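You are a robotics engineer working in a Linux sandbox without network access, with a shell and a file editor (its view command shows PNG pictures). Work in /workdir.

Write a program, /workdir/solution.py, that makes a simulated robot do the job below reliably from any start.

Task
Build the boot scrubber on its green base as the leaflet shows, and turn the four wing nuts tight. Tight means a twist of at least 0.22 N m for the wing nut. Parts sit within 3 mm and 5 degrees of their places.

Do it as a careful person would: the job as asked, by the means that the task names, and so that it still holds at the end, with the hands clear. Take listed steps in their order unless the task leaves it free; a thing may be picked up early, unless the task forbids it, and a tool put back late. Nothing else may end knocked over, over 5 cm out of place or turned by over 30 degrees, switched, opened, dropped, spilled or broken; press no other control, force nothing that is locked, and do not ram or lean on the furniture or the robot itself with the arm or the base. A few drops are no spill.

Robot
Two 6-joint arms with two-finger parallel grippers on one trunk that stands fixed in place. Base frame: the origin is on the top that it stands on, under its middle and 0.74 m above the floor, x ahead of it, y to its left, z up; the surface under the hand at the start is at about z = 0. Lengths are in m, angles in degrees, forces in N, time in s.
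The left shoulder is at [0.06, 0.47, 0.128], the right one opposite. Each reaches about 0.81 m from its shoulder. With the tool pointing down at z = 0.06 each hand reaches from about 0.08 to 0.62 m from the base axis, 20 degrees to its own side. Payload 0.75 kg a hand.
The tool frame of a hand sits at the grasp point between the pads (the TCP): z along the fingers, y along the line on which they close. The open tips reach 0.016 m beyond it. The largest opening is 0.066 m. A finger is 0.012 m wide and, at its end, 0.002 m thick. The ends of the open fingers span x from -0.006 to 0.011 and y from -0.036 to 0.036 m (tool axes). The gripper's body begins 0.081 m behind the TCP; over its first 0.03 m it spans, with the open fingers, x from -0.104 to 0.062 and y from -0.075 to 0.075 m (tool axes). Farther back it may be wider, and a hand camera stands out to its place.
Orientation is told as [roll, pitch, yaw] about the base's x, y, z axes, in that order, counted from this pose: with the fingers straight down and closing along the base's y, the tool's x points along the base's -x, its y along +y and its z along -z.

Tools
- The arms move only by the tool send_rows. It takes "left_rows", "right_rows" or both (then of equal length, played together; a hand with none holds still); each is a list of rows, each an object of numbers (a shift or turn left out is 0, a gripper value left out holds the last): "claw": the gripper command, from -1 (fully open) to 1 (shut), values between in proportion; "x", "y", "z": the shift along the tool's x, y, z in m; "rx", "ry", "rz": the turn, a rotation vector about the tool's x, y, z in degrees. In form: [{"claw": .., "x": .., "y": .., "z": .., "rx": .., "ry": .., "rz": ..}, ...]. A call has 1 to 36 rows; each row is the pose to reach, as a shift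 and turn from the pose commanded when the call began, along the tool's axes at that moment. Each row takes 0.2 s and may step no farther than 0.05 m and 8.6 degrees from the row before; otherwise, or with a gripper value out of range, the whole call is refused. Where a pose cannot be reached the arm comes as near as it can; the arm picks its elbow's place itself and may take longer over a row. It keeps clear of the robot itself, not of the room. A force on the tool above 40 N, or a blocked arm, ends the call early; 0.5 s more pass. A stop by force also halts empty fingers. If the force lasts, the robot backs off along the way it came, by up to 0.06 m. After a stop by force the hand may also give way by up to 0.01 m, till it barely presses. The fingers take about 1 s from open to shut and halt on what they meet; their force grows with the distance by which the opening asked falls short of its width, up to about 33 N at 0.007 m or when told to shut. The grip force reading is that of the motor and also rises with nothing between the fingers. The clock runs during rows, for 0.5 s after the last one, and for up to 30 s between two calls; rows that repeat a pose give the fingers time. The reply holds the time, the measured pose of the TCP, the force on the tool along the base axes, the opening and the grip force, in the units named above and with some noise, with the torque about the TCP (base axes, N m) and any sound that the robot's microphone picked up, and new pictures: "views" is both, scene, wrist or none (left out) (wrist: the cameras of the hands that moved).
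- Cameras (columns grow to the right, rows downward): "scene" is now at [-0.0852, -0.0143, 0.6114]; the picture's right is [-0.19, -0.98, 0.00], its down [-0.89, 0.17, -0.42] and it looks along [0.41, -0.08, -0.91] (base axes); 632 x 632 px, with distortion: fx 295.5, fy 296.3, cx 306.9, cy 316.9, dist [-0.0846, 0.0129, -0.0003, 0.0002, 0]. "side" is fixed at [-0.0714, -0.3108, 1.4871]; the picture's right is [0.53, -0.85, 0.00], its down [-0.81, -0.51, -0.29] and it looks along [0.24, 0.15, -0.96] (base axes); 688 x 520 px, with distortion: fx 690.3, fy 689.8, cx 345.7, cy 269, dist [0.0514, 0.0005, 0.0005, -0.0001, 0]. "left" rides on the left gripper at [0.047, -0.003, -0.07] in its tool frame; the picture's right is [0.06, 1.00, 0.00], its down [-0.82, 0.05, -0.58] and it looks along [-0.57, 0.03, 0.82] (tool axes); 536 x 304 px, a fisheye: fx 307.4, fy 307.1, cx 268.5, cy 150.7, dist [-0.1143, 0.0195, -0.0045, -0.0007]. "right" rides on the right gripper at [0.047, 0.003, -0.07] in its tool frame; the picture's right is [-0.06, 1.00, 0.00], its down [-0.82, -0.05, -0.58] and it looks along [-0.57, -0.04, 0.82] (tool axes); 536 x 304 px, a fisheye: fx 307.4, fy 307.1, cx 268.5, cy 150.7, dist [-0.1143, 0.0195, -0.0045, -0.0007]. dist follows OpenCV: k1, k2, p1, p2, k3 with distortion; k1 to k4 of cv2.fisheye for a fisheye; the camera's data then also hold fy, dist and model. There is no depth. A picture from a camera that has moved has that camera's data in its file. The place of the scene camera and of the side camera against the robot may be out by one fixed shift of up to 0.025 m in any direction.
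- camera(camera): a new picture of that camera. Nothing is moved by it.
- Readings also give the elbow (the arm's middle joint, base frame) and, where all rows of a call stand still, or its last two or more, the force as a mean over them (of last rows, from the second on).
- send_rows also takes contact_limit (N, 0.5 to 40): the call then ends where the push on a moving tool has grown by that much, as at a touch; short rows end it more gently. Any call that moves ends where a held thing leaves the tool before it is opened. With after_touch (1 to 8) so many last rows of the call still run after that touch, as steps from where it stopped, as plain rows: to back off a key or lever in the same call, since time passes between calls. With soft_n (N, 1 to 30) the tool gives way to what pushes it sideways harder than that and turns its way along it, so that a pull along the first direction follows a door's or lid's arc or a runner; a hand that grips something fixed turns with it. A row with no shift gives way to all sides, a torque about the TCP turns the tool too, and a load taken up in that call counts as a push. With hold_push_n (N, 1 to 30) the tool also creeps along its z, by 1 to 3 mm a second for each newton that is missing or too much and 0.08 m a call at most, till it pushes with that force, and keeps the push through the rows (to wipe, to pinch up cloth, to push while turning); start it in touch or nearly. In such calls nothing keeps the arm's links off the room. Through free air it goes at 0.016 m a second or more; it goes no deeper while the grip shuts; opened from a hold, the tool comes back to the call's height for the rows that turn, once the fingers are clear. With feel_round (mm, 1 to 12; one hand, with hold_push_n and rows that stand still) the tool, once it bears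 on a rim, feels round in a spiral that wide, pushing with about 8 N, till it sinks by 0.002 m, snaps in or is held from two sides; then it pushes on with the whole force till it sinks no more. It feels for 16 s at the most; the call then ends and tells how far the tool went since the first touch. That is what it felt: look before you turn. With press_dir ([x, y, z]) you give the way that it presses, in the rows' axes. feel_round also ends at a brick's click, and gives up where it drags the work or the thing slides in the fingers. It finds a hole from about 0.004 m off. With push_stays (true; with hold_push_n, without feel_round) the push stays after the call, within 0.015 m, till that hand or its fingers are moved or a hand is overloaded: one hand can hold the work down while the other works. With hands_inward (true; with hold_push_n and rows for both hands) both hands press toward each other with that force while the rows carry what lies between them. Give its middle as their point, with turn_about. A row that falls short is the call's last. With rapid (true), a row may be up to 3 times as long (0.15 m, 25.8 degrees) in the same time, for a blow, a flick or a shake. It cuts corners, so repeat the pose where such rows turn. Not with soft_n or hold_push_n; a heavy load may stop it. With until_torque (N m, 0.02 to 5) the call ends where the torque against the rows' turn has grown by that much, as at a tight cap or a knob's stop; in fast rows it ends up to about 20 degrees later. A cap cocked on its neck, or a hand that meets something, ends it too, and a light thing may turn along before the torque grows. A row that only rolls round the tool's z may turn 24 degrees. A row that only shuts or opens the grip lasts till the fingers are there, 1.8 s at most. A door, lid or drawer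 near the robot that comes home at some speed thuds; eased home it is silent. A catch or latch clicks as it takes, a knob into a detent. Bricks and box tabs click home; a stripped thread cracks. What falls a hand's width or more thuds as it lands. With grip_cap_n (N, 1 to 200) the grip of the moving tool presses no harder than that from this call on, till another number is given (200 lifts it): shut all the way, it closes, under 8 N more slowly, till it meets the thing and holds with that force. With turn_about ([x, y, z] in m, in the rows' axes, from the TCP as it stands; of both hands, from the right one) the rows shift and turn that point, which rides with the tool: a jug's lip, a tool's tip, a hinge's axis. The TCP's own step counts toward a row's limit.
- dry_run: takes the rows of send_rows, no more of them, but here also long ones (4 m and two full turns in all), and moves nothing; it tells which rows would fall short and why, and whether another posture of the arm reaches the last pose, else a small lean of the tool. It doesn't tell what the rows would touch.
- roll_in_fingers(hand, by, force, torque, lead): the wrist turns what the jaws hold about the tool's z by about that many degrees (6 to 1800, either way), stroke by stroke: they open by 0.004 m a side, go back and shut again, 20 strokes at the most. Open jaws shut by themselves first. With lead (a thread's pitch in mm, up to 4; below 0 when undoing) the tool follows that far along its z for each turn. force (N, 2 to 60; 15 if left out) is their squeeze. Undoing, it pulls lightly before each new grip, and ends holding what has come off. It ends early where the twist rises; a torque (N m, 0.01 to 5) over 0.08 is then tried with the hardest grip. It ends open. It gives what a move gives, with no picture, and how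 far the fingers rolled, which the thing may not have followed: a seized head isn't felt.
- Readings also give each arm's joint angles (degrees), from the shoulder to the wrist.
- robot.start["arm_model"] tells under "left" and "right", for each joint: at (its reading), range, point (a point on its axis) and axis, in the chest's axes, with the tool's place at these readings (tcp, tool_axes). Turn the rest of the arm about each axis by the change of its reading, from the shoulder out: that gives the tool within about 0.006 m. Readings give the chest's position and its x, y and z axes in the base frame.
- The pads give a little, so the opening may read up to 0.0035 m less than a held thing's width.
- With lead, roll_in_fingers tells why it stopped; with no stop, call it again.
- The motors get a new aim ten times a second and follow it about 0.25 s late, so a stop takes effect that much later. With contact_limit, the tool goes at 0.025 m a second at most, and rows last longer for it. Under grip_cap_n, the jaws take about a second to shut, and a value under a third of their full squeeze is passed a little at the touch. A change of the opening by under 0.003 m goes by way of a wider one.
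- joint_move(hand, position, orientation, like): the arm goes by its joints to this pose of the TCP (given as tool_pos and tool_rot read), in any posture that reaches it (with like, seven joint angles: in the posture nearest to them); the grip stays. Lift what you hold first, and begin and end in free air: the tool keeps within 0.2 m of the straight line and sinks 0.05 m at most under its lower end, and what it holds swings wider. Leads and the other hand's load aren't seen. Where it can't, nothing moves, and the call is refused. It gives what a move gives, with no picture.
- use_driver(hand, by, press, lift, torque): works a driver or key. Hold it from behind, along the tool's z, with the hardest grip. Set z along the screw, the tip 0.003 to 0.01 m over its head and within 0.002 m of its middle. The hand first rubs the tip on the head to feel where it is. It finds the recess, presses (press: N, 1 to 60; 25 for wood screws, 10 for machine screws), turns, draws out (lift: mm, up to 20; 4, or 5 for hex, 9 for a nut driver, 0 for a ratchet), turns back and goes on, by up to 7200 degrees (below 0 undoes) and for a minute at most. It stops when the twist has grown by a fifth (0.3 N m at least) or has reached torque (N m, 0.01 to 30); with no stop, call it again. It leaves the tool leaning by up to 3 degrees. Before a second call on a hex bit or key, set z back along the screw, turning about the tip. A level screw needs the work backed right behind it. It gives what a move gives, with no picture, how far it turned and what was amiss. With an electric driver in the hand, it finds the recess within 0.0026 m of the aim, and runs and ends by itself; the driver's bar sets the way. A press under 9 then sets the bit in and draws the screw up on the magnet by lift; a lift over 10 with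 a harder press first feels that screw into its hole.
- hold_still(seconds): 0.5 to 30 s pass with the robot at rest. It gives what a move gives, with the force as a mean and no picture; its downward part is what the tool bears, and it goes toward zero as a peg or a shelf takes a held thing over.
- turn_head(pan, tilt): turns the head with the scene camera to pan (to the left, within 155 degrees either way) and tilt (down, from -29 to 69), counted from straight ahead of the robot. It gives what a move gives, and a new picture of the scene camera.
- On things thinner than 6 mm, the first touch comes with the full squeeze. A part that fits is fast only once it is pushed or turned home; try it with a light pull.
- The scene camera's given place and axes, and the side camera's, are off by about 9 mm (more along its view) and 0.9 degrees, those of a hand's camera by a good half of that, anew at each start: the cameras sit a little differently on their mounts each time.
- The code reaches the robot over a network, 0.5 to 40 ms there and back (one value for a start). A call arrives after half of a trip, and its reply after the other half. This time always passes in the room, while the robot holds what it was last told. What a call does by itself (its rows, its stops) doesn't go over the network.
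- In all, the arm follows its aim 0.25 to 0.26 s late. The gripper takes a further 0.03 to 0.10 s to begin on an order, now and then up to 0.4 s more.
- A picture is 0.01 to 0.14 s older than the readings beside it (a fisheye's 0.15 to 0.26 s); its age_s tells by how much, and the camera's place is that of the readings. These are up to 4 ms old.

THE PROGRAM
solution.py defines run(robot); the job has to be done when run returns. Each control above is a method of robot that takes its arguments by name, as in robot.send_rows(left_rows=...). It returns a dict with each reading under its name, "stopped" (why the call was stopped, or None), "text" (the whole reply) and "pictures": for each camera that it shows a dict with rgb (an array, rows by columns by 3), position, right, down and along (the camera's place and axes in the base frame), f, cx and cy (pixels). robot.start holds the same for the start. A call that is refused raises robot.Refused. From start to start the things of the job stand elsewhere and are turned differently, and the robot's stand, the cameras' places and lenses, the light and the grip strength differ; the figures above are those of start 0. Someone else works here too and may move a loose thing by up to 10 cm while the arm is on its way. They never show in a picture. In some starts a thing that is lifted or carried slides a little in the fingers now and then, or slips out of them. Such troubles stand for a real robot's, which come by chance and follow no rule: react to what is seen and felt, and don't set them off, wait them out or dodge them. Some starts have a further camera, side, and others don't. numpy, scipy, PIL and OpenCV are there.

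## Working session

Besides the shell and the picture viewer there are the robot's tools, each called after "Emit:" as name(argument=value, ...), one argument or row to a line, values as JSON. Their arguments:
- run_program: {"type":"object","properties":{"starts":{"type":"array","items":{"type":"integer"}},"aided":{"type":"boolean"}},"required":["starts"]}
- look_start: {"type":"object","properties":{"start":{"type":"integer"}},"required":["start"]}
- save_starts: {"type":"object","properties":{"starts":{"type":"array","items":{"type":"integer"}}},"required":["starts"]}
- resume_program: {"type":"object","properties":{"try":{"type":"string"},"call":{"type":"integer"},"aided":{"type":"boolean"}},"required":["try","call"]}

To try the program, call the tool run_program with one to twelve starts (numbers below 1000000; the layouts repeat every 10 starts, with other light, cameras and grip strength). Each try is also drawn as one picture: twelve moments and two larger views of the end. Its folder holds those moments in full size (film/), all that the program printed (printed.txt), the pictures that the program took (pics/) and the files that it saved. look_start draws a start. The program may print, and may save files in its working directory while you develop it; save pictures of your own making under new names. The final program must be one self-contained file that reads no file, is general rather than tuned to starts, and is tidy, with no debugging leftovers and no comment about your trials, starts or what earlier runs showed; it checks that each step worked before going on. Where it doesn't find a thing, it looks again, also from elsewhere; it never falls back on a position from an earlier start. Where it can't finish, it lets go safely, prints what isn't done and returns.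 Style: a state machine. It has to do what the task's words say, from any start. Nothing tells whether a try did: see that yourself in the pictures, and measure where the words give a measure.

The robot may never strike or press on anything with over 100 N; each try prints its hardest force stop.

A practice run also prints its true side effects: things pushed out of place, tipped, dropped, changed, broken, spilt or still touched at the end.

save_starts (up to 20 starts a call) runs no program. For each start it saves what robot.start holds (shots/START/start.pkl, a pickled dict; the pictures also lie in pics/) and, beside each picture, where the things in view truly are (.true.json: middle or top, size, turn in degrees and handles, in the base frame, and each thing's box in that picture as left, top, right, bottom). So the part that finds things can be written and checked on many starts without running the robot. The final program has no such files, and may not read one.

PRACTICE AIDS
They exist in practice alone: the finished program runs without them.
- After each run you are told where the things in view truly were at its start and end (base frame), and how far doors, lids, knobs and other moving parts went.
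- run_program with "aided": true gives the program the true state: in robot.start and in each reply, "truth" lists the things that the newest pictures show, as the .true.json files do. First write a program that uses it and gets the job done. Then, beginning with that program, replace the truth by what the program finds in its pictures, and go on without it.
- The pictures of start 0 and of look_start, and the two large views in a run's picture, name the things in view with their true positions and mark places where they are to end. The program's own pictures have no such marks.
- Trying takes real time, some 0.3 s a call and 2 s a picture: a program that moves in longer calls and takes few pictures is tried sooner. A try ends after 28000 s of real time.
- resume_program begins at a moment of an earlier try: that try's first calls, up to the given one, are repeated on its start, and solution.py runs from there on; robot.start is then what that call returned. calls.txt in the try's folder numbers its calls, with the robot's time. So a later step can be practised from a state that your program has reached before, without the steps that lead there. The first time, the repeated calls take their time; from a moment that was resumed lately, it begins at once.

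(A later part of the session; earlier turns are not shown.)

View /workdir/v/m.png

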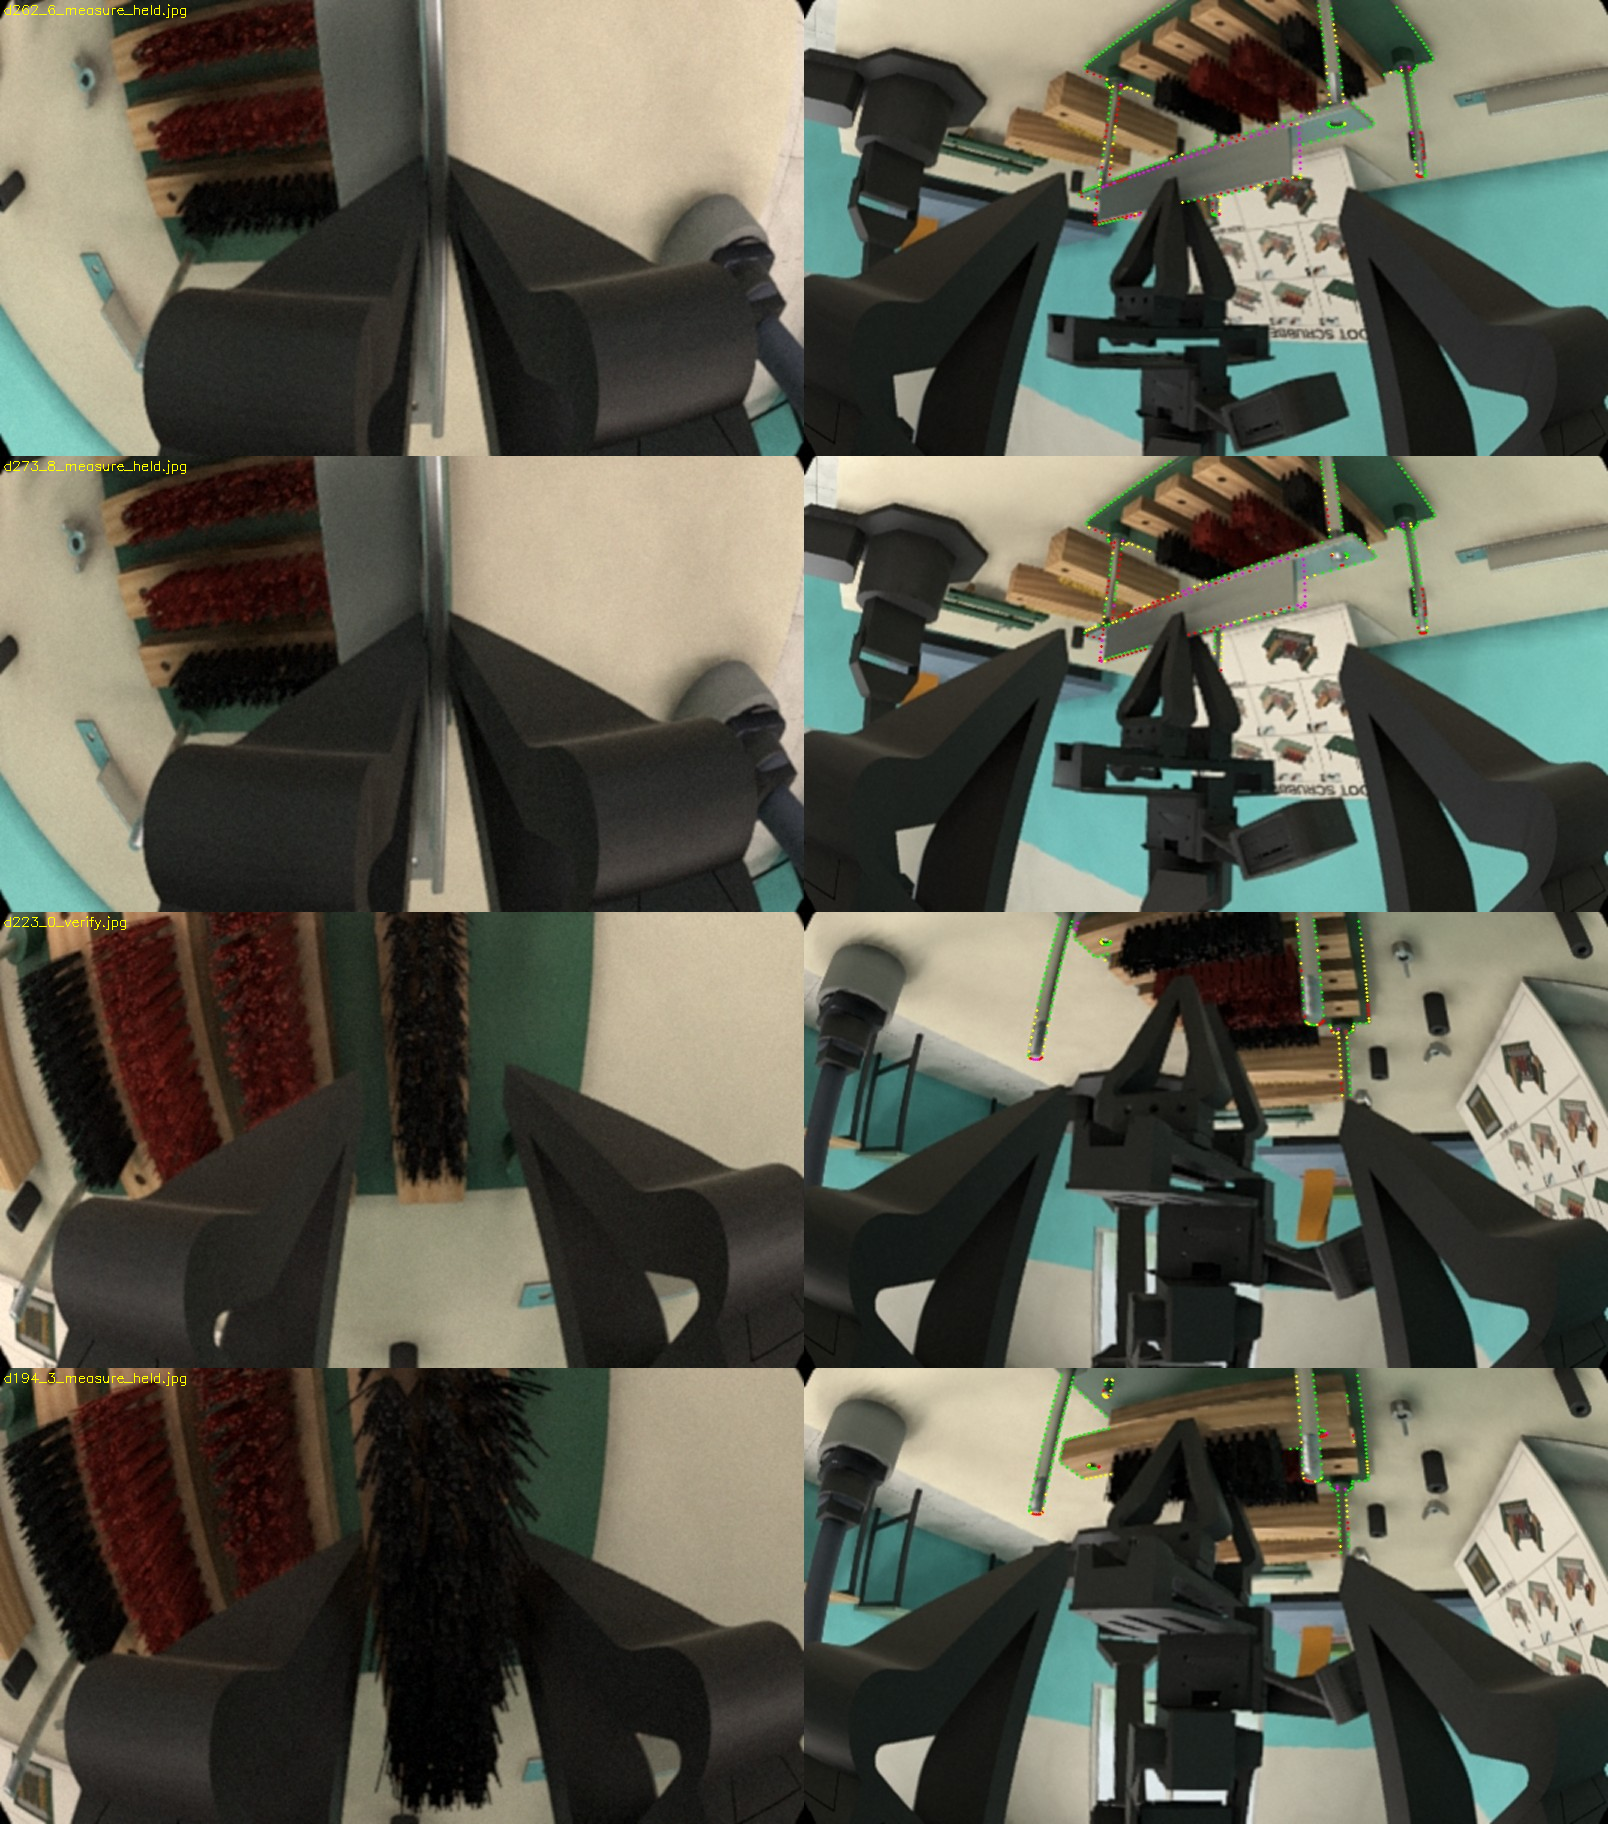

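```bash
cd /workdir; wc -l src/* dev/*.py; cat src/a_head* src/b_kin* src/c_sol*
```

```text
    78 src/a_head.py
    51 src/b_kinematics.py
   121 src/c_solids.py
   251 src/d_vision.py
    60 src/e_parts.py
   130 src/f_search.py
   167 src/g_arm.py
    60 src/h_kinds.py
   106 src/i_bench.py
   232 src/j_cell.py
   109 src/k_plan.py
   212 src/m_job.py
    44 dev/ba.py
   107 dev/dbg.py
    13 dev/e1.py
    23 dev/e2.py
    36 dev/e3.py
    43 dev/e4.py
    35 dev/e5.py
    22 dev/e6.py
    22 dev/e7.py
    25 dev/e8.py
     7 dev/ed.py
    37 dev/exp_head.py
    27 dev/geo.py
    31 dev/kin.py
    24 dev/lib.py
    13 dev/mk.py
    19 dev/mont.py
    25 dev/t1.py
    54 dev/t10.py
     8 dev/t11.py
    26 dev/t12.py
    23 dev/t13.py
     9 dev/t14.py
    37 dev/t15.py
     9 dev/t16.py
     7 dev/t17.py
    25 dev/t18.py
    38 dev/t19.py
    19 dev/t2.py
    16 dev/t20.py
    17 dev/t21.py
    32 dev/t22.py
    16 dev/t3.py
    26 dev/t4.py
    16 dev/t5.py
    47 dev/t6.py
    17 dev/t7.py
    28 dev/t8.py
    11 dev/t9.py
  2611 total
"""Builds the boot scrubber on its green base with two soft arms and three cameras."""

import functools
import itertools

import cv2
import numpy as np
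from scipy import ndimage
from scipy.optimize import least_squares
from scipy.spatial import ConvexHull
from scipy.spatial.transform import Rotation

MM = 0.001
DEG = np.pi / 180
X, Y, Z = np.eye(3)


# ---------------------------------------------------------------- poses (4 x 4 matrices)

def pose(position=(0, 0, 0), rotation=None):
    result = np.eye(4)
    result[:3, 3] = position
    if rotation is not None:
        result[:3, :3] = rotation
    return result


def turn(vector):
    """Rotation matrix of a rotation vector."""
    return cv2.Rodrigues(np.asarray(vector, float))[0]


def turn_vector(rotation):
    return Rotation.from_matrix(rotation[:3, :3]).as_rotvec()


def flat_pose(x, y, z, yaw):
    return pose((x, y, z), turn(Z * yaw))


def inverse(frame):
    return pose(-frame[:3, :3].T @ frame[:3, 3], frame[:3, :3].T)


def carry(frame, points):
    return np.asarray(points, float) @ frame[:3, :3].T + frame[:3, 3]


def nudged(frame, step):
    """The pose shifted by step[:3] and turned about its own origin by step[3:], in outer axes."""
    return pose(frame[:3, 3] + step[:3], turn(step[3:]) @ frame[:3, :3])


def gap(frame, other):
    """The step that nudges `other` into `frame`."""
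    return np.r_[frame[:3, 3] - other[:3, 3], turn_vector(frame[:3, :3] @ other[:3, :3].T)]


def raised(frame, height):
    return pose(Z * height) @ frame


def yaw_of(frame):
    return np.arctan2(frame[1, 0], frame[0, 0])


def wrap(angle, period=2 * np.pi):
    return (angle + period / 2) % period - period / 2


def norm(vectors):
    return np.linalg.norm(vectors, axis=-1)


def unit(vectors):
    return vectors / np.maximum(norm(vectors), 1e-12)[..., None]


# ---------------------------------------------------------------- the arms' build

SHOULDERS = {"left": np.array([0.06, 0.47, 0.128]), "right": np.array([0.06, -0.47, 0.128])}
UPPER_ARM, FOREARM, HAND = np.array([0.06, 0.0, 0.3]), 0.3, 0.1997
LINKS = ((Z, 0 * X), (Y, 0 * X), (Y, UPPER_ARM), (X, FOREARM * X), (Y, 0 * X), (X, 0 * X))
LINK_TO_TOOL = pose(HAND * X, [[0, 0, 1], [0, 1, 0], [-1, 0, 0]])
DOWN = np.diag([-1.0, 1.0, -1.0])
LOWEST = np.array([-165, -80, 22, -120, 12, -166]) * DEG
HIGHEST = np.array([165, 66, 165, 120, 119, 166]) * DEG


def link_poses(side, joints):
    """The poses of the six links and, last, of the tool."""
    frames = [pose(SHOULDERS[side])]
    for (axis, offset), angle in zip(LINKS, joints - np.array([0, 0, np.pi / 2, 0, 0, 0])):
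        frames.append(frames[-1] @ pose(offset, turn(axis * angle)))
    return frames[1:] + [frames[-1] @ LINK_TO_TOOL]


def tool_pose(side, joints):
    return link_poses(side, joints)[-1]


def joints_for(side, tool):
    """Joint angles (elbow up, wrist bent down) that give the tool's pose; NaN beyond the reach."""
    wrist = tool[:3, 3] - HAND * tool[:3, 2] - SHOULDERS[side]
    upper, kink = norm(UPPER_ARM), np.arctan2(UPPER_ARM[0], UPPER_ARM[2])
    cosine = (wrist @ wrist - upper ** 2 - FOREARM ** 2) / (2 * upper * FOREARM)
    if abs(cosine) > 1:
        return np.full(6, np.nan)
    bend, waist = np.arccos(cosine), np.arctan2(wrist[1], wrist[0])
    shoulder = (np.arctan2(np.hypot(wrist[0], wrist[1]), wrist[2]) - kink
                - np.arctan2(FOREARM * np.sin(bend), upper + FOREARM * cosine))
    forearm = turn(Z * waist) @ turn(Y * (shoulder + bend + kink - np.pi / 2))
    rest = forearm.T @ tool[:3, :3] @ LINK_TO_TOOL[:3, :3].T
    return np.array([waist, shoulder, bend + kink, np.arctan2(rest[1, 0], -rest[2, 0]),
                     np.arccos(np.clip(rest[0, 0], -1, 1)), np.arctan2(rest[0, 1], rest[0, 2])])


def jacobian(side, joints):
    """How the tool shifts and turns per radian of each joint."""
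    *links, tool = link_poses(side, joints)
    axes = np.array([link[:3, :3] @ axis for link, (axis, _) in zip(links, LINKS)])
    return np.r_[np.cross(axes, [tool[:3, 3] - link[:3, 3] for link in links]).T, axes.T]


def read_pose(reply, side):
    rotation = Rotation.from_euler("xyz", reply[side + "_tool_rot"], degrees=True).as_matrix()
    return pose(reply[side + "_tool_pos"], rotation @ DOWN)


# ---------------------------------------------------------------- shapes

TABLE, GREEN, WOOD, BLACK, RED, YELLOW, HOLE, CLUTTER, PAPER, STEEL, BLADE, RIDGE = range(12)
COLOURS = np.array([(200, 190, 160), (55, 100, 68), (200, 152, 105), (38, 38, 38), (105, 30, 24),
                    (165, 125, 30), (12, 9, 6), (0, 0, 0), (215, 205, 190)] + [(150, 160, 160)] * 3, np.float32)


class Solid:
    """A convex piece of one material. Only `sharp` pieces have an outline worth fitting."""

    def __init__(self, corners, material, sharp=True):
        self.corners, self.material, self.sharp = np.asarray(corners, float), material, sharp
        hull = ConvexHull(self.corners)
        _, first, face = np.unique(hull.equations.round(5) + 0.0, axis=0, return_index=True,
                                   return_inverse=True)
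        self.planes = hull.equations[first]
        edges = [(*np.delete(hull.simplices[i], k), face[i], face[j])
                 for i, neighbours in enumerate(hull.neighbors) for k, j in enumerate(neighbours)
                 if i < j and face[i] != face[j]]
        edges = np.array(edges)
        self.ends, self.faces = self.corners[edges[:, :2]], self.planes[edges[:, 2:]]
        self.middle = (self.corners.min(0) + self.corners.max(0)) / 2
        self.radius = norm(self.corners - self.middle).max()
        self.wire = np.unique(self.edge_points(max(10 * MM, self.radius / 20)).round(6), axis=0)

    def distance(self, points):
        """A lower bound of each point's distance from the piece; below zero inside it."""
        return (points @ self.planes[:, :3].T + self.planes[:, 3]).max(-1)

    def edge_points(self, spacing):
        counts = np.ceil(norm(self.ends[:, 1] - self.ends[:, 0]) / spacing).astype(int) + 1
        return np.concatenate([np.linspace(a, b, count) for (a, b), count in zip(self.ends, counts)])

    def entry(self, eye, rays):
        """How far each unit ray from the eye runs before it enters (inf if it misses)."""
        depth = np.full(len(rays), np.inf)
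        offset = self.middle - eye
        near = np.flatnonzero(offset @ offset - np.maximum(rays @ offset, 0) ** 2 < self.radius ** 2)
        if len(near):
            slope = rays[near] @ self.planes[:, :3].T + 1e-12
            reach = -(self.planes[:, :3] @ eye + self.planes[:, 3]) / slope
            enter = np.where(slope < 0, reach, 0).max(1)
            leave = np.where(slope > 0, reach, np.inf).min(1)
            depth[near] = np.where(enter < leave, enter, np.inf)
        return depth


def box(xs, ys, zs, material, sharp=True):
    return Solid(np.array(list(itertools.product(xs, ys, zs))) * MM, material, sharp)


def lathe(x, y, profile, material, sides=16, sharp=True):
    """An upright round piece; the profile lists (radius, height) in mm."""
    angles = np.arange(sides) * 2 * np.pi / sides
    swell = 2 / (1 + np.cos(np.pi / sides))
    return Solid(np.array([(x + swell * r * np.cos(a), y + swell * r * np.sin(a), z)
                           for r, z in profile for a in angles]) * MM, material, sharp)


def plate(outline, ys, material, sharp=True):
    """A piece with the same (x, z) outline between two y, in mm."""
    return Solid(np.array([(x, y, z) for x, z in outline for y in ys]) * MM, material, sharp)


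def mouth(x, y, z, radius, material=HOLE):
    """The opening of a hole in a top face."""
    return lathe(x, y, [(radius, z - 0.05), (radius, z + 0.05)], material)


class Body:
    def __init__(self, solids, frame):
        self.solids, self.frame = solids, frame

    def outline(self, eye):
        """Ends, inner point and material of the edges that bound each piece as seen from the eye."""
        local = np.r_[carry(inverse(self.frame), eye), 1]
        ends, inner, material = [np.zeros((0, 2, 3))], [np.zeros((0, 3))], [np.zeros(0, int)]
        for solid in self.solids:
            if solid.sharp:
                front = solid.faces @ local > 0
                ends.append(solid.ends[front[:, 0] != front[:, 1]])
                inner.append(np.tile(solid.middle, (len(ends[-1]), 1)))
                material.append(np.full(len(ends[-1]), solid.material))
        return np.concatenate(ends), np.concatenate(inner), np.concatenate(material)

    def corners(self):
        return carry(self.frame, np.concatenate([solid.corners for solid in self.solids]))


class Crowd:
    """Bodies that stand still, made ready for asking how near others come to them."""

    def __init__(self, bodies):
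        self.pieces = [(solid, inverse(body.frame), carry(body.frame, solid.wire))
                       for body in bodies for solid in body.solids if solid.material not in (HOLE, RIDGE)]
        self.lows = np.array([wire.min(0) for _, _, wire in self.pieces]).reshape(-1, 3)
        self.highs = np.array([wire.max(0) for _, _, wire in self.pieces]).reshape(-1, 3)

    def clearance(self, bodies, enough=0.03):
        """The least distance of the bodies from the crowd, or `enough` if it is more."""
        for solid, back, wire in Crowd(bodies).pieces:
            apart = np.maximum(self.lows - wire.max(0), wire.min(0) - self.highs).max(1)
            for i in np.flatnonzero(apart < max(enough, 0)):
                other, other_back, other_wire = self.pieces[i]
                enough = min(enough, other.distance(carry(other_back, wire)).min(),
                             solid.distance(carry(back, other_wire)).min())
        return enough


def cast(bodies, eye, rays):
    """Distance to and material of the first thing that each ray meets."""
    depth, material = np.full(len(rays), np.inf), np.full(len(rays), TABLE)
    for body in bodies:
        local_eye, local_rays = carry(inverse(body.frame), eye), rays @ body.frame[:3, :3]
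        for solid in body.solids:
            entry = solid.entry(local_eye, local_rays)
            closer = entry < depth
            depth[closer], material[closer] = entry[closer], solid.material
    return depth, material
```

```bash
cd /workdir; cat src/d_vision* src/e_parts*
```

```text
# ---------------------------------------------------------------- pictures and model fitting

TONES = np.array([(0.33, 0.33, 0.33), (1.0, -1.0, 0.0), (0.5, 0.5, -1.0)], np.float32)


class View:
    """A picture with its lens and the best known pose of its camera."""

    def __init__(self, picture, frame=None):
        self.rgb = np.asarray(picture["rgb"], np.uint8)
        self.tones = cv2.transform(cv2.GaussianBlur(self.rgb.astype(np.float32), (0, 0), 0.7), TONES)
        self.focal = np.array([picture["f"], picture.get("fy", picture["f"])])
        self.centre = np.array([picture["cx"], picture["cy"]])
        self.dist = np.asarray(picture.get("dist", np.zeros(5)), float)
        self.fisheye = picture.get("model") == "fisheye"
        axes = np.array([picture["right"], picture["down"], picture["along"]], float).T
        self.given = pose(picture["position"], Rotation.from_matrix(axes).as_matrix())
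        self.frame = self.given if frame is None else frame
        self.screens = []

    @property
    def eye(self):
        return self.frame[:3, 3]

    def project(self, points):
        local = carry(inverse(self.frame), points)
        if self.fisheye:
            off_axis = np.maximum(norm(local[..., :2]), 1e-9)
            angle = np.arctan2(off_axis, local[..., 2])
            bent = angle * np.polyval(np.r_[self.dist[3::-1], 1], np.minimum(angle, 1.3) ** 2)
            plane = local[..., :2] * (bent / off_axis)[..., None]
        else:
            k1, k2, p1, p2, k3 = self.dist
            x, y = np.moveaxis(local[..., :2] / np.maximum(local[..., 2:], 1e-3), -1, 0)
            r2 = np.minimum(x * x + y * y, 3.0)
            scale = 1 + r2 * (k1 + r2 * (k2 + r2 * k3))
            plane = np.stack([x * scale + 2 * p1 * x * y + p2 * (r2 + 2 * x * x),
                              y * scale + 2 * p2 * x * y + p1 * (r2 + 2 * y * y)], -1)
        return plane * self.focal + self.centre

    def rays(self, pixels):
        plane = ((np.asarray(pixels, float) - self.centre) / self.focal).reshape(-1, 1, 2)
        undistort = cv2.fisheye.undistortPoints if self.fisheye else cv2.undistortPoints
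        plane = undistort(plane, np.eye(3), self.dist).reshape(-1, 2)
        return unit(np.c_[plane, np.ones(len(plane))]) @ self.frame[:3, :3].T

    def on_level(self, pixels, height):
        rays = self.rays(pixels)
        return self.eye + rays * ((height - self.eye[2]) / np.minimum(rays[:, 2:], -1e-3))

    def shows(self, pixels, margin=3):
        size = np.array(self.rgb.shape[1::-1]) - 1
        inside = ((pixels >= margin) & (pixels <= size - margin)).all(-1)
        return inside & (norm(pixels - self.centre) < 285) if self.fisheye else inside

    def sample(self, image, pixels):
        grid = np.asarray(pixels, np.float32).reshape(len(pixels), -1, 2)
        values = cv2.remap(image, grid, None, cv2.INTER_LINEAR, borderMode=cv2.BORDER_REPLICATE)
        return values.reshape(pixels.shape[:-1] + image.shape[2:])

    def silhouette(self, bodies, grow=0):
        mask = np.zeros(self.rgb.shape[:2], np.uint8)
        for body in bodies:
            for solid in body.solids:
                points = carry(body.frame, solid.wire)
                points = points[unit(points - self.eye) @ self.frame[:3, 2] > 0.3]
                if len(points) > 2:
                    cv2.fillConvexPoly(mask, cv2.convexHull(self.project(points).round().astype(np.int32)), 1)
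        return cv2.dilate(mask, np.ones((2 * grow + 1, 2 * grow + 1), np.uint8)) > 0

    def labels(self):
        """Each pixel's material, judged by its colour against that of the table around it."""
        logs = np.log(cv2.GaussianBlur(self.rgb.astype(np.float32), (0, 0), 0.8) + 12)
        tint = cv2.transform(logs, np.array([(1 / 3, 1 / 3, 1 / 3), (1, -1, 0), (0, 1, -1)], np.float32))
        small = cv2.resize(tint, None, fx=0.25, fy=0.25, interpolation=cv2.INTER_AREA)
        pixels = np.indices(small.shape[:2])[::-1].reshape(2, -1).T * 4 + 1.5
        seen = (on_table(self.on_level(pixels, 0)) & self.shows(pixels)).reshape(small.shape[:2])
        pale = small[seen & (abs(small - (5.2, 0.05, 0.16)) < (0.8, 0.14, 0.13)).all(-1)]
        table = np.broadcast_to(commonest(pale) if len(pale) else (5.2, 0.05, 0.16), small.shape)
        for _ in range(3):
            plain = (seen & (abs(small - table) < (0.5, 0.045, 0.028)).all(-1)).astype(np.float32)[..., None]
            weight = cv2.GaussianBlur(plain, (0, 0), 10)[..., None]
            table = (cv2.GaussianBlur(small * plain, (0, 0), 10) + 1e-3 * table) / (weight + 1e-3)
        light, reddish, yellowish = np.moveaxis(tint - cv2.resize(table, tint.shape[1::-1]), -1, 0)
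        rules = ((RED, (reddish > 0.33) & (yellowish < 0.3)),
                 (YELLOW, (yellowish > 0.33) & (reddish > -0.05)),
                 (GREEN, (reddish < -0.2) & (yellowish > -0.1) & (light < -0.3)),
                 (BLACK, (light < -1.05) | ((light < -0.6) & (yellowish < -0.04))),
                 (WOOD, (reddish > 0.065) & (yellowish > 0.065)),
                 (STEEL, (yellowish < -0.04) & (reddish + yellowish < -0.11)),
                 (PAPER, yellowish < -0.035),
                 (TABLE, (abs(reddish + 0.03) < 0.1) & (yellowish < 0.065) & (light > -0.6)))
        return np.select([rule for _, rule in rules], [name for name, _ in rules], CLUTTER).astype(np.uint8)


def on_table(points):
    return (points[..., 0] > 0.03) & (points[..., 0] < 0.72) & (abs(points[..., 1]) < 0.74)


def commonest(tints):
    """The middle of the densest cluster of hues."""
    counts, *bins = np.histogram2d(tints[:, 1], tints[:, 2], 50, ((-0.15, 0.35),) * 2)
    peak = np.unravel_index(ndimage.gaussian_filter(counts, 1.5).argmax(), counts.shape)
    distance = norm(tints[:, 1:] - (bins[0][peak[0]], bins[1][peak[1]]))
    return np.median(tints[distance <= distance.min() + 0.03], 0)


class Edges:
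    """Points on a body's visible outline, with the colour step expected across each."""

    def __init__(self, view, body, scene, spacing=4.0, clearance=3.0):
        self.view, self.body = view, body
        ends, inner, material = body.outline(view.eye)
        ends_seen = view.project(carry(body.frame, ends))
        length = np.minimum(norm(ends_seen[:, 1] - ends_seen[:, 0]), 600) / spacing
        count = np.maximum(np.round(length), 1).astype(int)
        edge = np.repeat(np.arange(len(ends)), count)
        along = (np.arange(len(edge)) - np.repeat(np.cumsum(count) - count, count) + 0.5) / count[edge]
        run = ends[edge, 1] - ends[edge, 0]
        points = ends[edge, 0] + run * along[:, None]
        pixels = view.project(carry(body.frame, points))
        tangent = unit(view.project(carry(body.frame, points + unit(run) * 1e-4)) - pixels)
        inward = view.project(carry(body.frame, points + unit(inner[edge] - points) * 1e-4)) - pixels
        normal = tangent[:, ::-1] * (1, -1)
        normal *= -np.sign((normal * inward).sum(1))[:, None]
        self.points, self.pixels, self.normal = points, pixels, normal
        self.weight, self.inside = np.minimum(length / count, 1)[edge], material[edge]
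        self.outside = np.full(len(edge), TABLE)
        self.whole = self.weight.sum()
        self.keep(view.shows(pixels) & (self.weight > 0.02))
        if len(self.points):
            self.drop_hidden(list(scene) + view.screens, clearance)

    def keep(self, chosen):
        for name in ("points", "pixels", "normal", "weight", "inside", "outside"):
            setattr(self, name, getattr(self, name)[chosen])

    def drop_hidden(self, scene, clearance):
        view = self.view
        distance = norm(carry(self.body.frame, self.points) - view.eye)
        offsets = np.array([-clearance, -0.3, 1.5, clearance])[:, None, None]
        rays = view.rays(self.pixels + offsets * self.normal)
        depth, material = (a.reshape(4, -1) for a in cast(scene, view.eye, rays))
        covered = (depth < distance - 4 * MM) & (material != self.inside)
        self.outside = material[2]
        self.keep(~covered.any(0) & (material[1] == self.inside) & (depth[1] > distance - 12 * MM)
                  & (material[2] != self.inside) & (material[2:] != CLUTTER).all(0))

    def response(self, pixels):
        """How well the picture steps as expected at pixels of shape (edge points, any, 2)."""
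        view, normal = self.view, self.normal[:, None]
        side = normal[..., ::-1] * (1.2, -1.2)
        step = sum(view.sample(view.tones, pixels + shift - normal * 0.8)
                   - view.sample(view.tones, pixels + shift + normal * 0.8) for shift in (-side, 0, side)) / 3
        size = norm(step)
        expected = unit((COLOURS[self.inside] - COLOURS[self.outside]) @ TONES.T)
        agreement = np.maximum((step * expected[:, None]).sum(-1) / np.maximum(size, 1e-6), 0) ** 2
        mirror = (self.inside >= STEEL) | (self.outside >= STEEL)
        return size * np.where(mirror[:, None], 0.7, agreement)

    def search(self, reach):
        """The best step across each edge point: its offset in pixels and the trust in it."""
        offsets = np.arange(-reach - 0.5, reach + 0.6, 0.5)
        score = self.response(self.pixels[:, None] + offsets[:, None] * self.normal[:, None])
        left, middle, right = score[:, :-2], score[:, 1:-1], score[:, 2:]
        peaks = np.where((middle >= left) & (middle > right), middle, 0)
        best = (np.sqrt(peaks) * np.exp(-0.5 * (offsets[1:-1] / reach) ** 2)).argmax(1)
        rows = np.arange(len(best))
        left, middle, right, peak = (a[rows, best] for a in (left, middle, right, peaks))
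        fraction = np.clip(0.5 * (right - left) / np.maximum(2 * middle - left - right, 1e-6), -0.5, 0.5)
        return offsets[1:-1][best] + 0.5 * fraction, np.clip((peak - 3) / 12, 0, 1)

    def best_shift(self, reach, stride=2):
        """The shift of the whole outline in the picture that suits best, and its score."""
        steps = np.arange(-reach, reach + 0.1, stride)
        shifts = np.array(list(itertools.product(steps, steps)))
        score = self.weight @ np.minimum(self.response(self.pixels[:, None] + shifts), 20)
        return shifts[score.argmax()], score.max()

    def slopes(self):
        """How far each point moves across its edge in the picture per metre of shift."""
        world = carry(self.body.frame, self.points)
        moved = self.view.project(world[:, None] + np.eye(3) * 1e-5) - self.view.project(world)[:, None]
        return (moved * self.normal[:, None]).sum(-1) / 1e-5


class Belief:
    """A pose to be fitted, shared by views or bodies and tied to where it is believed to be.

    The doubt is given along and about the axes of `pivot`, a pose that rides with the owners."""

    def __init__(self, owners, shift, tilt, pivot=None):
        self.owners = owners
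        self.start = self.pivot = owners[0].frame if pivot is None else pivot
        self.sigma = np.r_[np.broadcast_to(shift, 3), np.broadcast_to(tilt, 3)]
        self.covariance = np.diag(self.sigma ** 2)

    def strain(self):
        return gap(inverse(self.start) @ self.pivot, pose()) / self.sigma

    def apply(self, step):
        moved = self.pivot @ nudged(pose(), step)
        for owner in self.owners:
            owner.frame = moved @ inverse(self.pivot) @ owner.frame
        self.pivot = moved


def fit(sightings, beliefs, reaches=(6, 3, 2)):
    """Moves the believed poses till the outlines of (view, body, scene) lie on the pictures' edges.

    Returns, for each sighting, the length of outline that matched and the length looked for."""
    sigma = np.concatenate([belief.sigma for belief in beliefs])
    support = np.zeros((len(sightings), 2))
    for reach in reaches:
        found = []
        for index, sighting in enumerate(sightings):
            edges = Edges(*sighting)
            support[index] = 0, edges.weight.sum()
            if len(edges.points):
                offset, trust = edges.search(reach)
                found.append((index, edges, edges.pixels + offset[:, None] * edges.normal, trust, edges.slopes()))
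        for scale in (reach / 2, reach / 3, reach / 4):
            matrix = np.eye(len(sigma))
            vector = -np.concatenate([belief.strain() for belief in beliefs])
            for index, edges, target, trust, slopes in found:
                world = carry(edges.body.frame, edges.points)
                miss = ((target - edges.view.project(world)) * edges.normal).sum(1)
                jacobian = np.zeros((len(miss), len(sigma)))
                for i, belief in enumerate(beliefs):
                    sign = (edges.body in belief.owners) - (edges.view in belief.owners)
                    if sign:
                        axes, lever = belief.pivot[:3, :3], np.cross(world - belief.pivot[:3, 3], slopes)
                        jacobian[:, 6 * i:6 * i + 6] = sign * np.c_[slopes @ axes, lever @ axes] * belief.sigma
                weight = edges.weight * trust / (1 + (miss / scale) ** 2) ** 2
                matrix += jacobian.T @ (jacobian * weight[:, None])
                vector += jacobian.T @ (weight * miss)
                support[index, 0] = edges.weight @ ((trust > 0.25) & (abs(miss) < 1))
            covariance = np.linalg.inv(matrix)
            step, covariance = covariance @ vector * sigma, covariance * np.outer(sigma, sigma)
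            for i, belief in enumerate(beliefs):
                belief.apply(step[6 * i:6 * i + 6])
                belief.covariance = covariance[6 * i:6 * i + 6, 6 * i:6 * i + 6]
    return support


def share(support):
    """The part of the outline looked for that was found."""
    return support[..., 0].sum() / (support[..., 1].sum() + 3)


# ---------------------------------------------------------------- the kit and the hands (mm)

SIGNS = (-1, 1)
STUDS = [(68 * a, 112 * b) for a in SIGNS for b in SIGNS]
STUD_TOP, PIN_TOP, FEET = 121, 20, 3 * MM
BASE = ([box((-94.7, 94.7), (-134.6, 134.6), (0, 6), GREEN)]
        + [lathe(x, y, [(10.4, 6), (10.4, 22)], GREEN) for x, y in STUDS]
        + [lathe(x, y, [(3.75, 22), (3.75, STUD_TOP - 0.8), (3, STUD_TOP)], STEEL) for x, y in STUDS]
        + [lathe(68 * a, y, [(2.5, 6), (2.5, PIN_TOP - 2), (1, PIN_TOP)], STEEL, 12)
           for a in SIGNS for y in (-69, -23, 23, 69)])


def sole_brush(colour):
    return [box((-85, 85), (-14, 14), (0, 16), WOOD), box((-46, 46), (-11, 11), (16, 45), colour, False),
            *(mouth(68 * a, 0, 16, 3.3) for a in SIGNS)]


SCRAPER_BAR = [box((-128, 128), (-13, 13), (0, 3), STEEL), box((-95, 95), (10, 13), (3, 31.9), BLADE),
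               box((-95, 95), (10, 13), (31.9, 32), RIDGE), *(mouth(112 * a, 0, 3, 4.4, RIDGE) for a in SIGNS)]
SIDE_BRUSH = [box((-85, 85), (-17, 17), (0, 40), WOOD), box((-50, 50), (17, 46), (4, 36), YELLOW, False),
              *(mouth(68 * a, 0, 40, 4.4) for a in SIGNS)]
COVER_STRIP = [box((-85, 85), (-14, 14), (0, 8), GREEN), *(mouth(68 * a, 0, 8, 4.4) for a in SIGNS)]
SPACER_TUBE = [lathe(0, 0, [(10.9, 0), (10.9, 35)], BLACK, 24), mouth(0, 0, 35, 4.5)]
WING = np.array([(8, 1.5), (19.5, 13), (19.5, 17), (17, 19), (14.5, 18), (8, 9.5)])
WING_NUT = [lathe(0, 0, [(9, 0), (8, 8.9)], STEEL), mouth(0, 0, 9, 8, RIDGE), mouth(0, 0, 9.1, 4.1),
            *(plate(WING * (a, 1), (-1.8, 1.8), BLADE) for a in SIGNS)]
LEAFLET = [plate([(0, 0), (157, 260), (165, 255), (10, 0)], (-217, 217), PAPER)]
PALM = [box((-20, 20), (-75, 75), (-110, -81), CLUTTER, False), box((-38, 32), (-30, 30), (-225, -95), CLUTTER, False),
        box((-104, -38), (-22, 22), (-140, -98), CLUTTER, False), box((20, 62), (-12, 12), (-92, -72), CLUTTER, False)]
ARM_FOOT = [lathe(0, 0, [(108, -128), (108, -120), (72, -50)], CLUTTER, 8, False),
            box((-200, -60), (-50, 50), (-128, -60), CLUTTER, False)]
ARM_LINKS = ([box((-32, 32), (-58, 58), (-55, 18), CLUTTER, False)],
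             [box((-24, 24), (-42, 42), (-15, 318), CLUTTER, False), box((-24, 80), (-52, 52), (255, 322), CLUTTER, False)],
             [box((-20, 205), (-48, 48), (-22, 24), CLUTTER, False)],
             [box((-100, 18), (-36, 36), (-22, 24), CLUTTER, False)])
POLE = [plate([(-27, 0), (27, 0), (-90, 450), (-170, 450)], (-27, 27), CLUTTER, False), lathe(0, 0, [(50, 0), (50, 30)], CLUTTER, 8, False)]


def finger(side, sections, material):
    """The finger on the given side of a shut hand, from (z, x span, y span) sections."""
    return Solid(np.array([(x, side * y, z) for z, xs, ys in sections for x in xs for y in ys]) * MM,
                 material, material != CLUTTER)


FINGER_TIP = [(16, (-1.4, 8.6), (0, 1.6)), (-25, (-16.3, 16.7), (4.1, 19.5))]
FINGER_ROOT = [(-25, (-17, 17.5), (4, 20)), (-58, (-28, 28), (2, 28)), (-81, (-22, 22), (0, 40))]
FINGER_TIPS = {side: [finger(side, FINGER_TIP, BLACK)] for side in SIGNS}
FINGERS = {side: [finger(side, FINGER_TIP, CLUTTER), finger(side, FINGER_ROOT, CLUTTER)] for side in SIGNS}


def finger_bodies(tool, opening, shapes=FINGERS):
    return [Body(shapes[side], tool @ pose(side * opening / 2 * Y)) for side in SIGNS]


def arm_bodies(side, joints, opening):
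    *links, tool = link_poses(side, joints)
    return [Body(ARM_FOOT, pose(SHOULDERS[side])), *map(Body, ARM_LINKS, links), Body(PALM, tool),
            *finger_bodies(tool, opening)]
```

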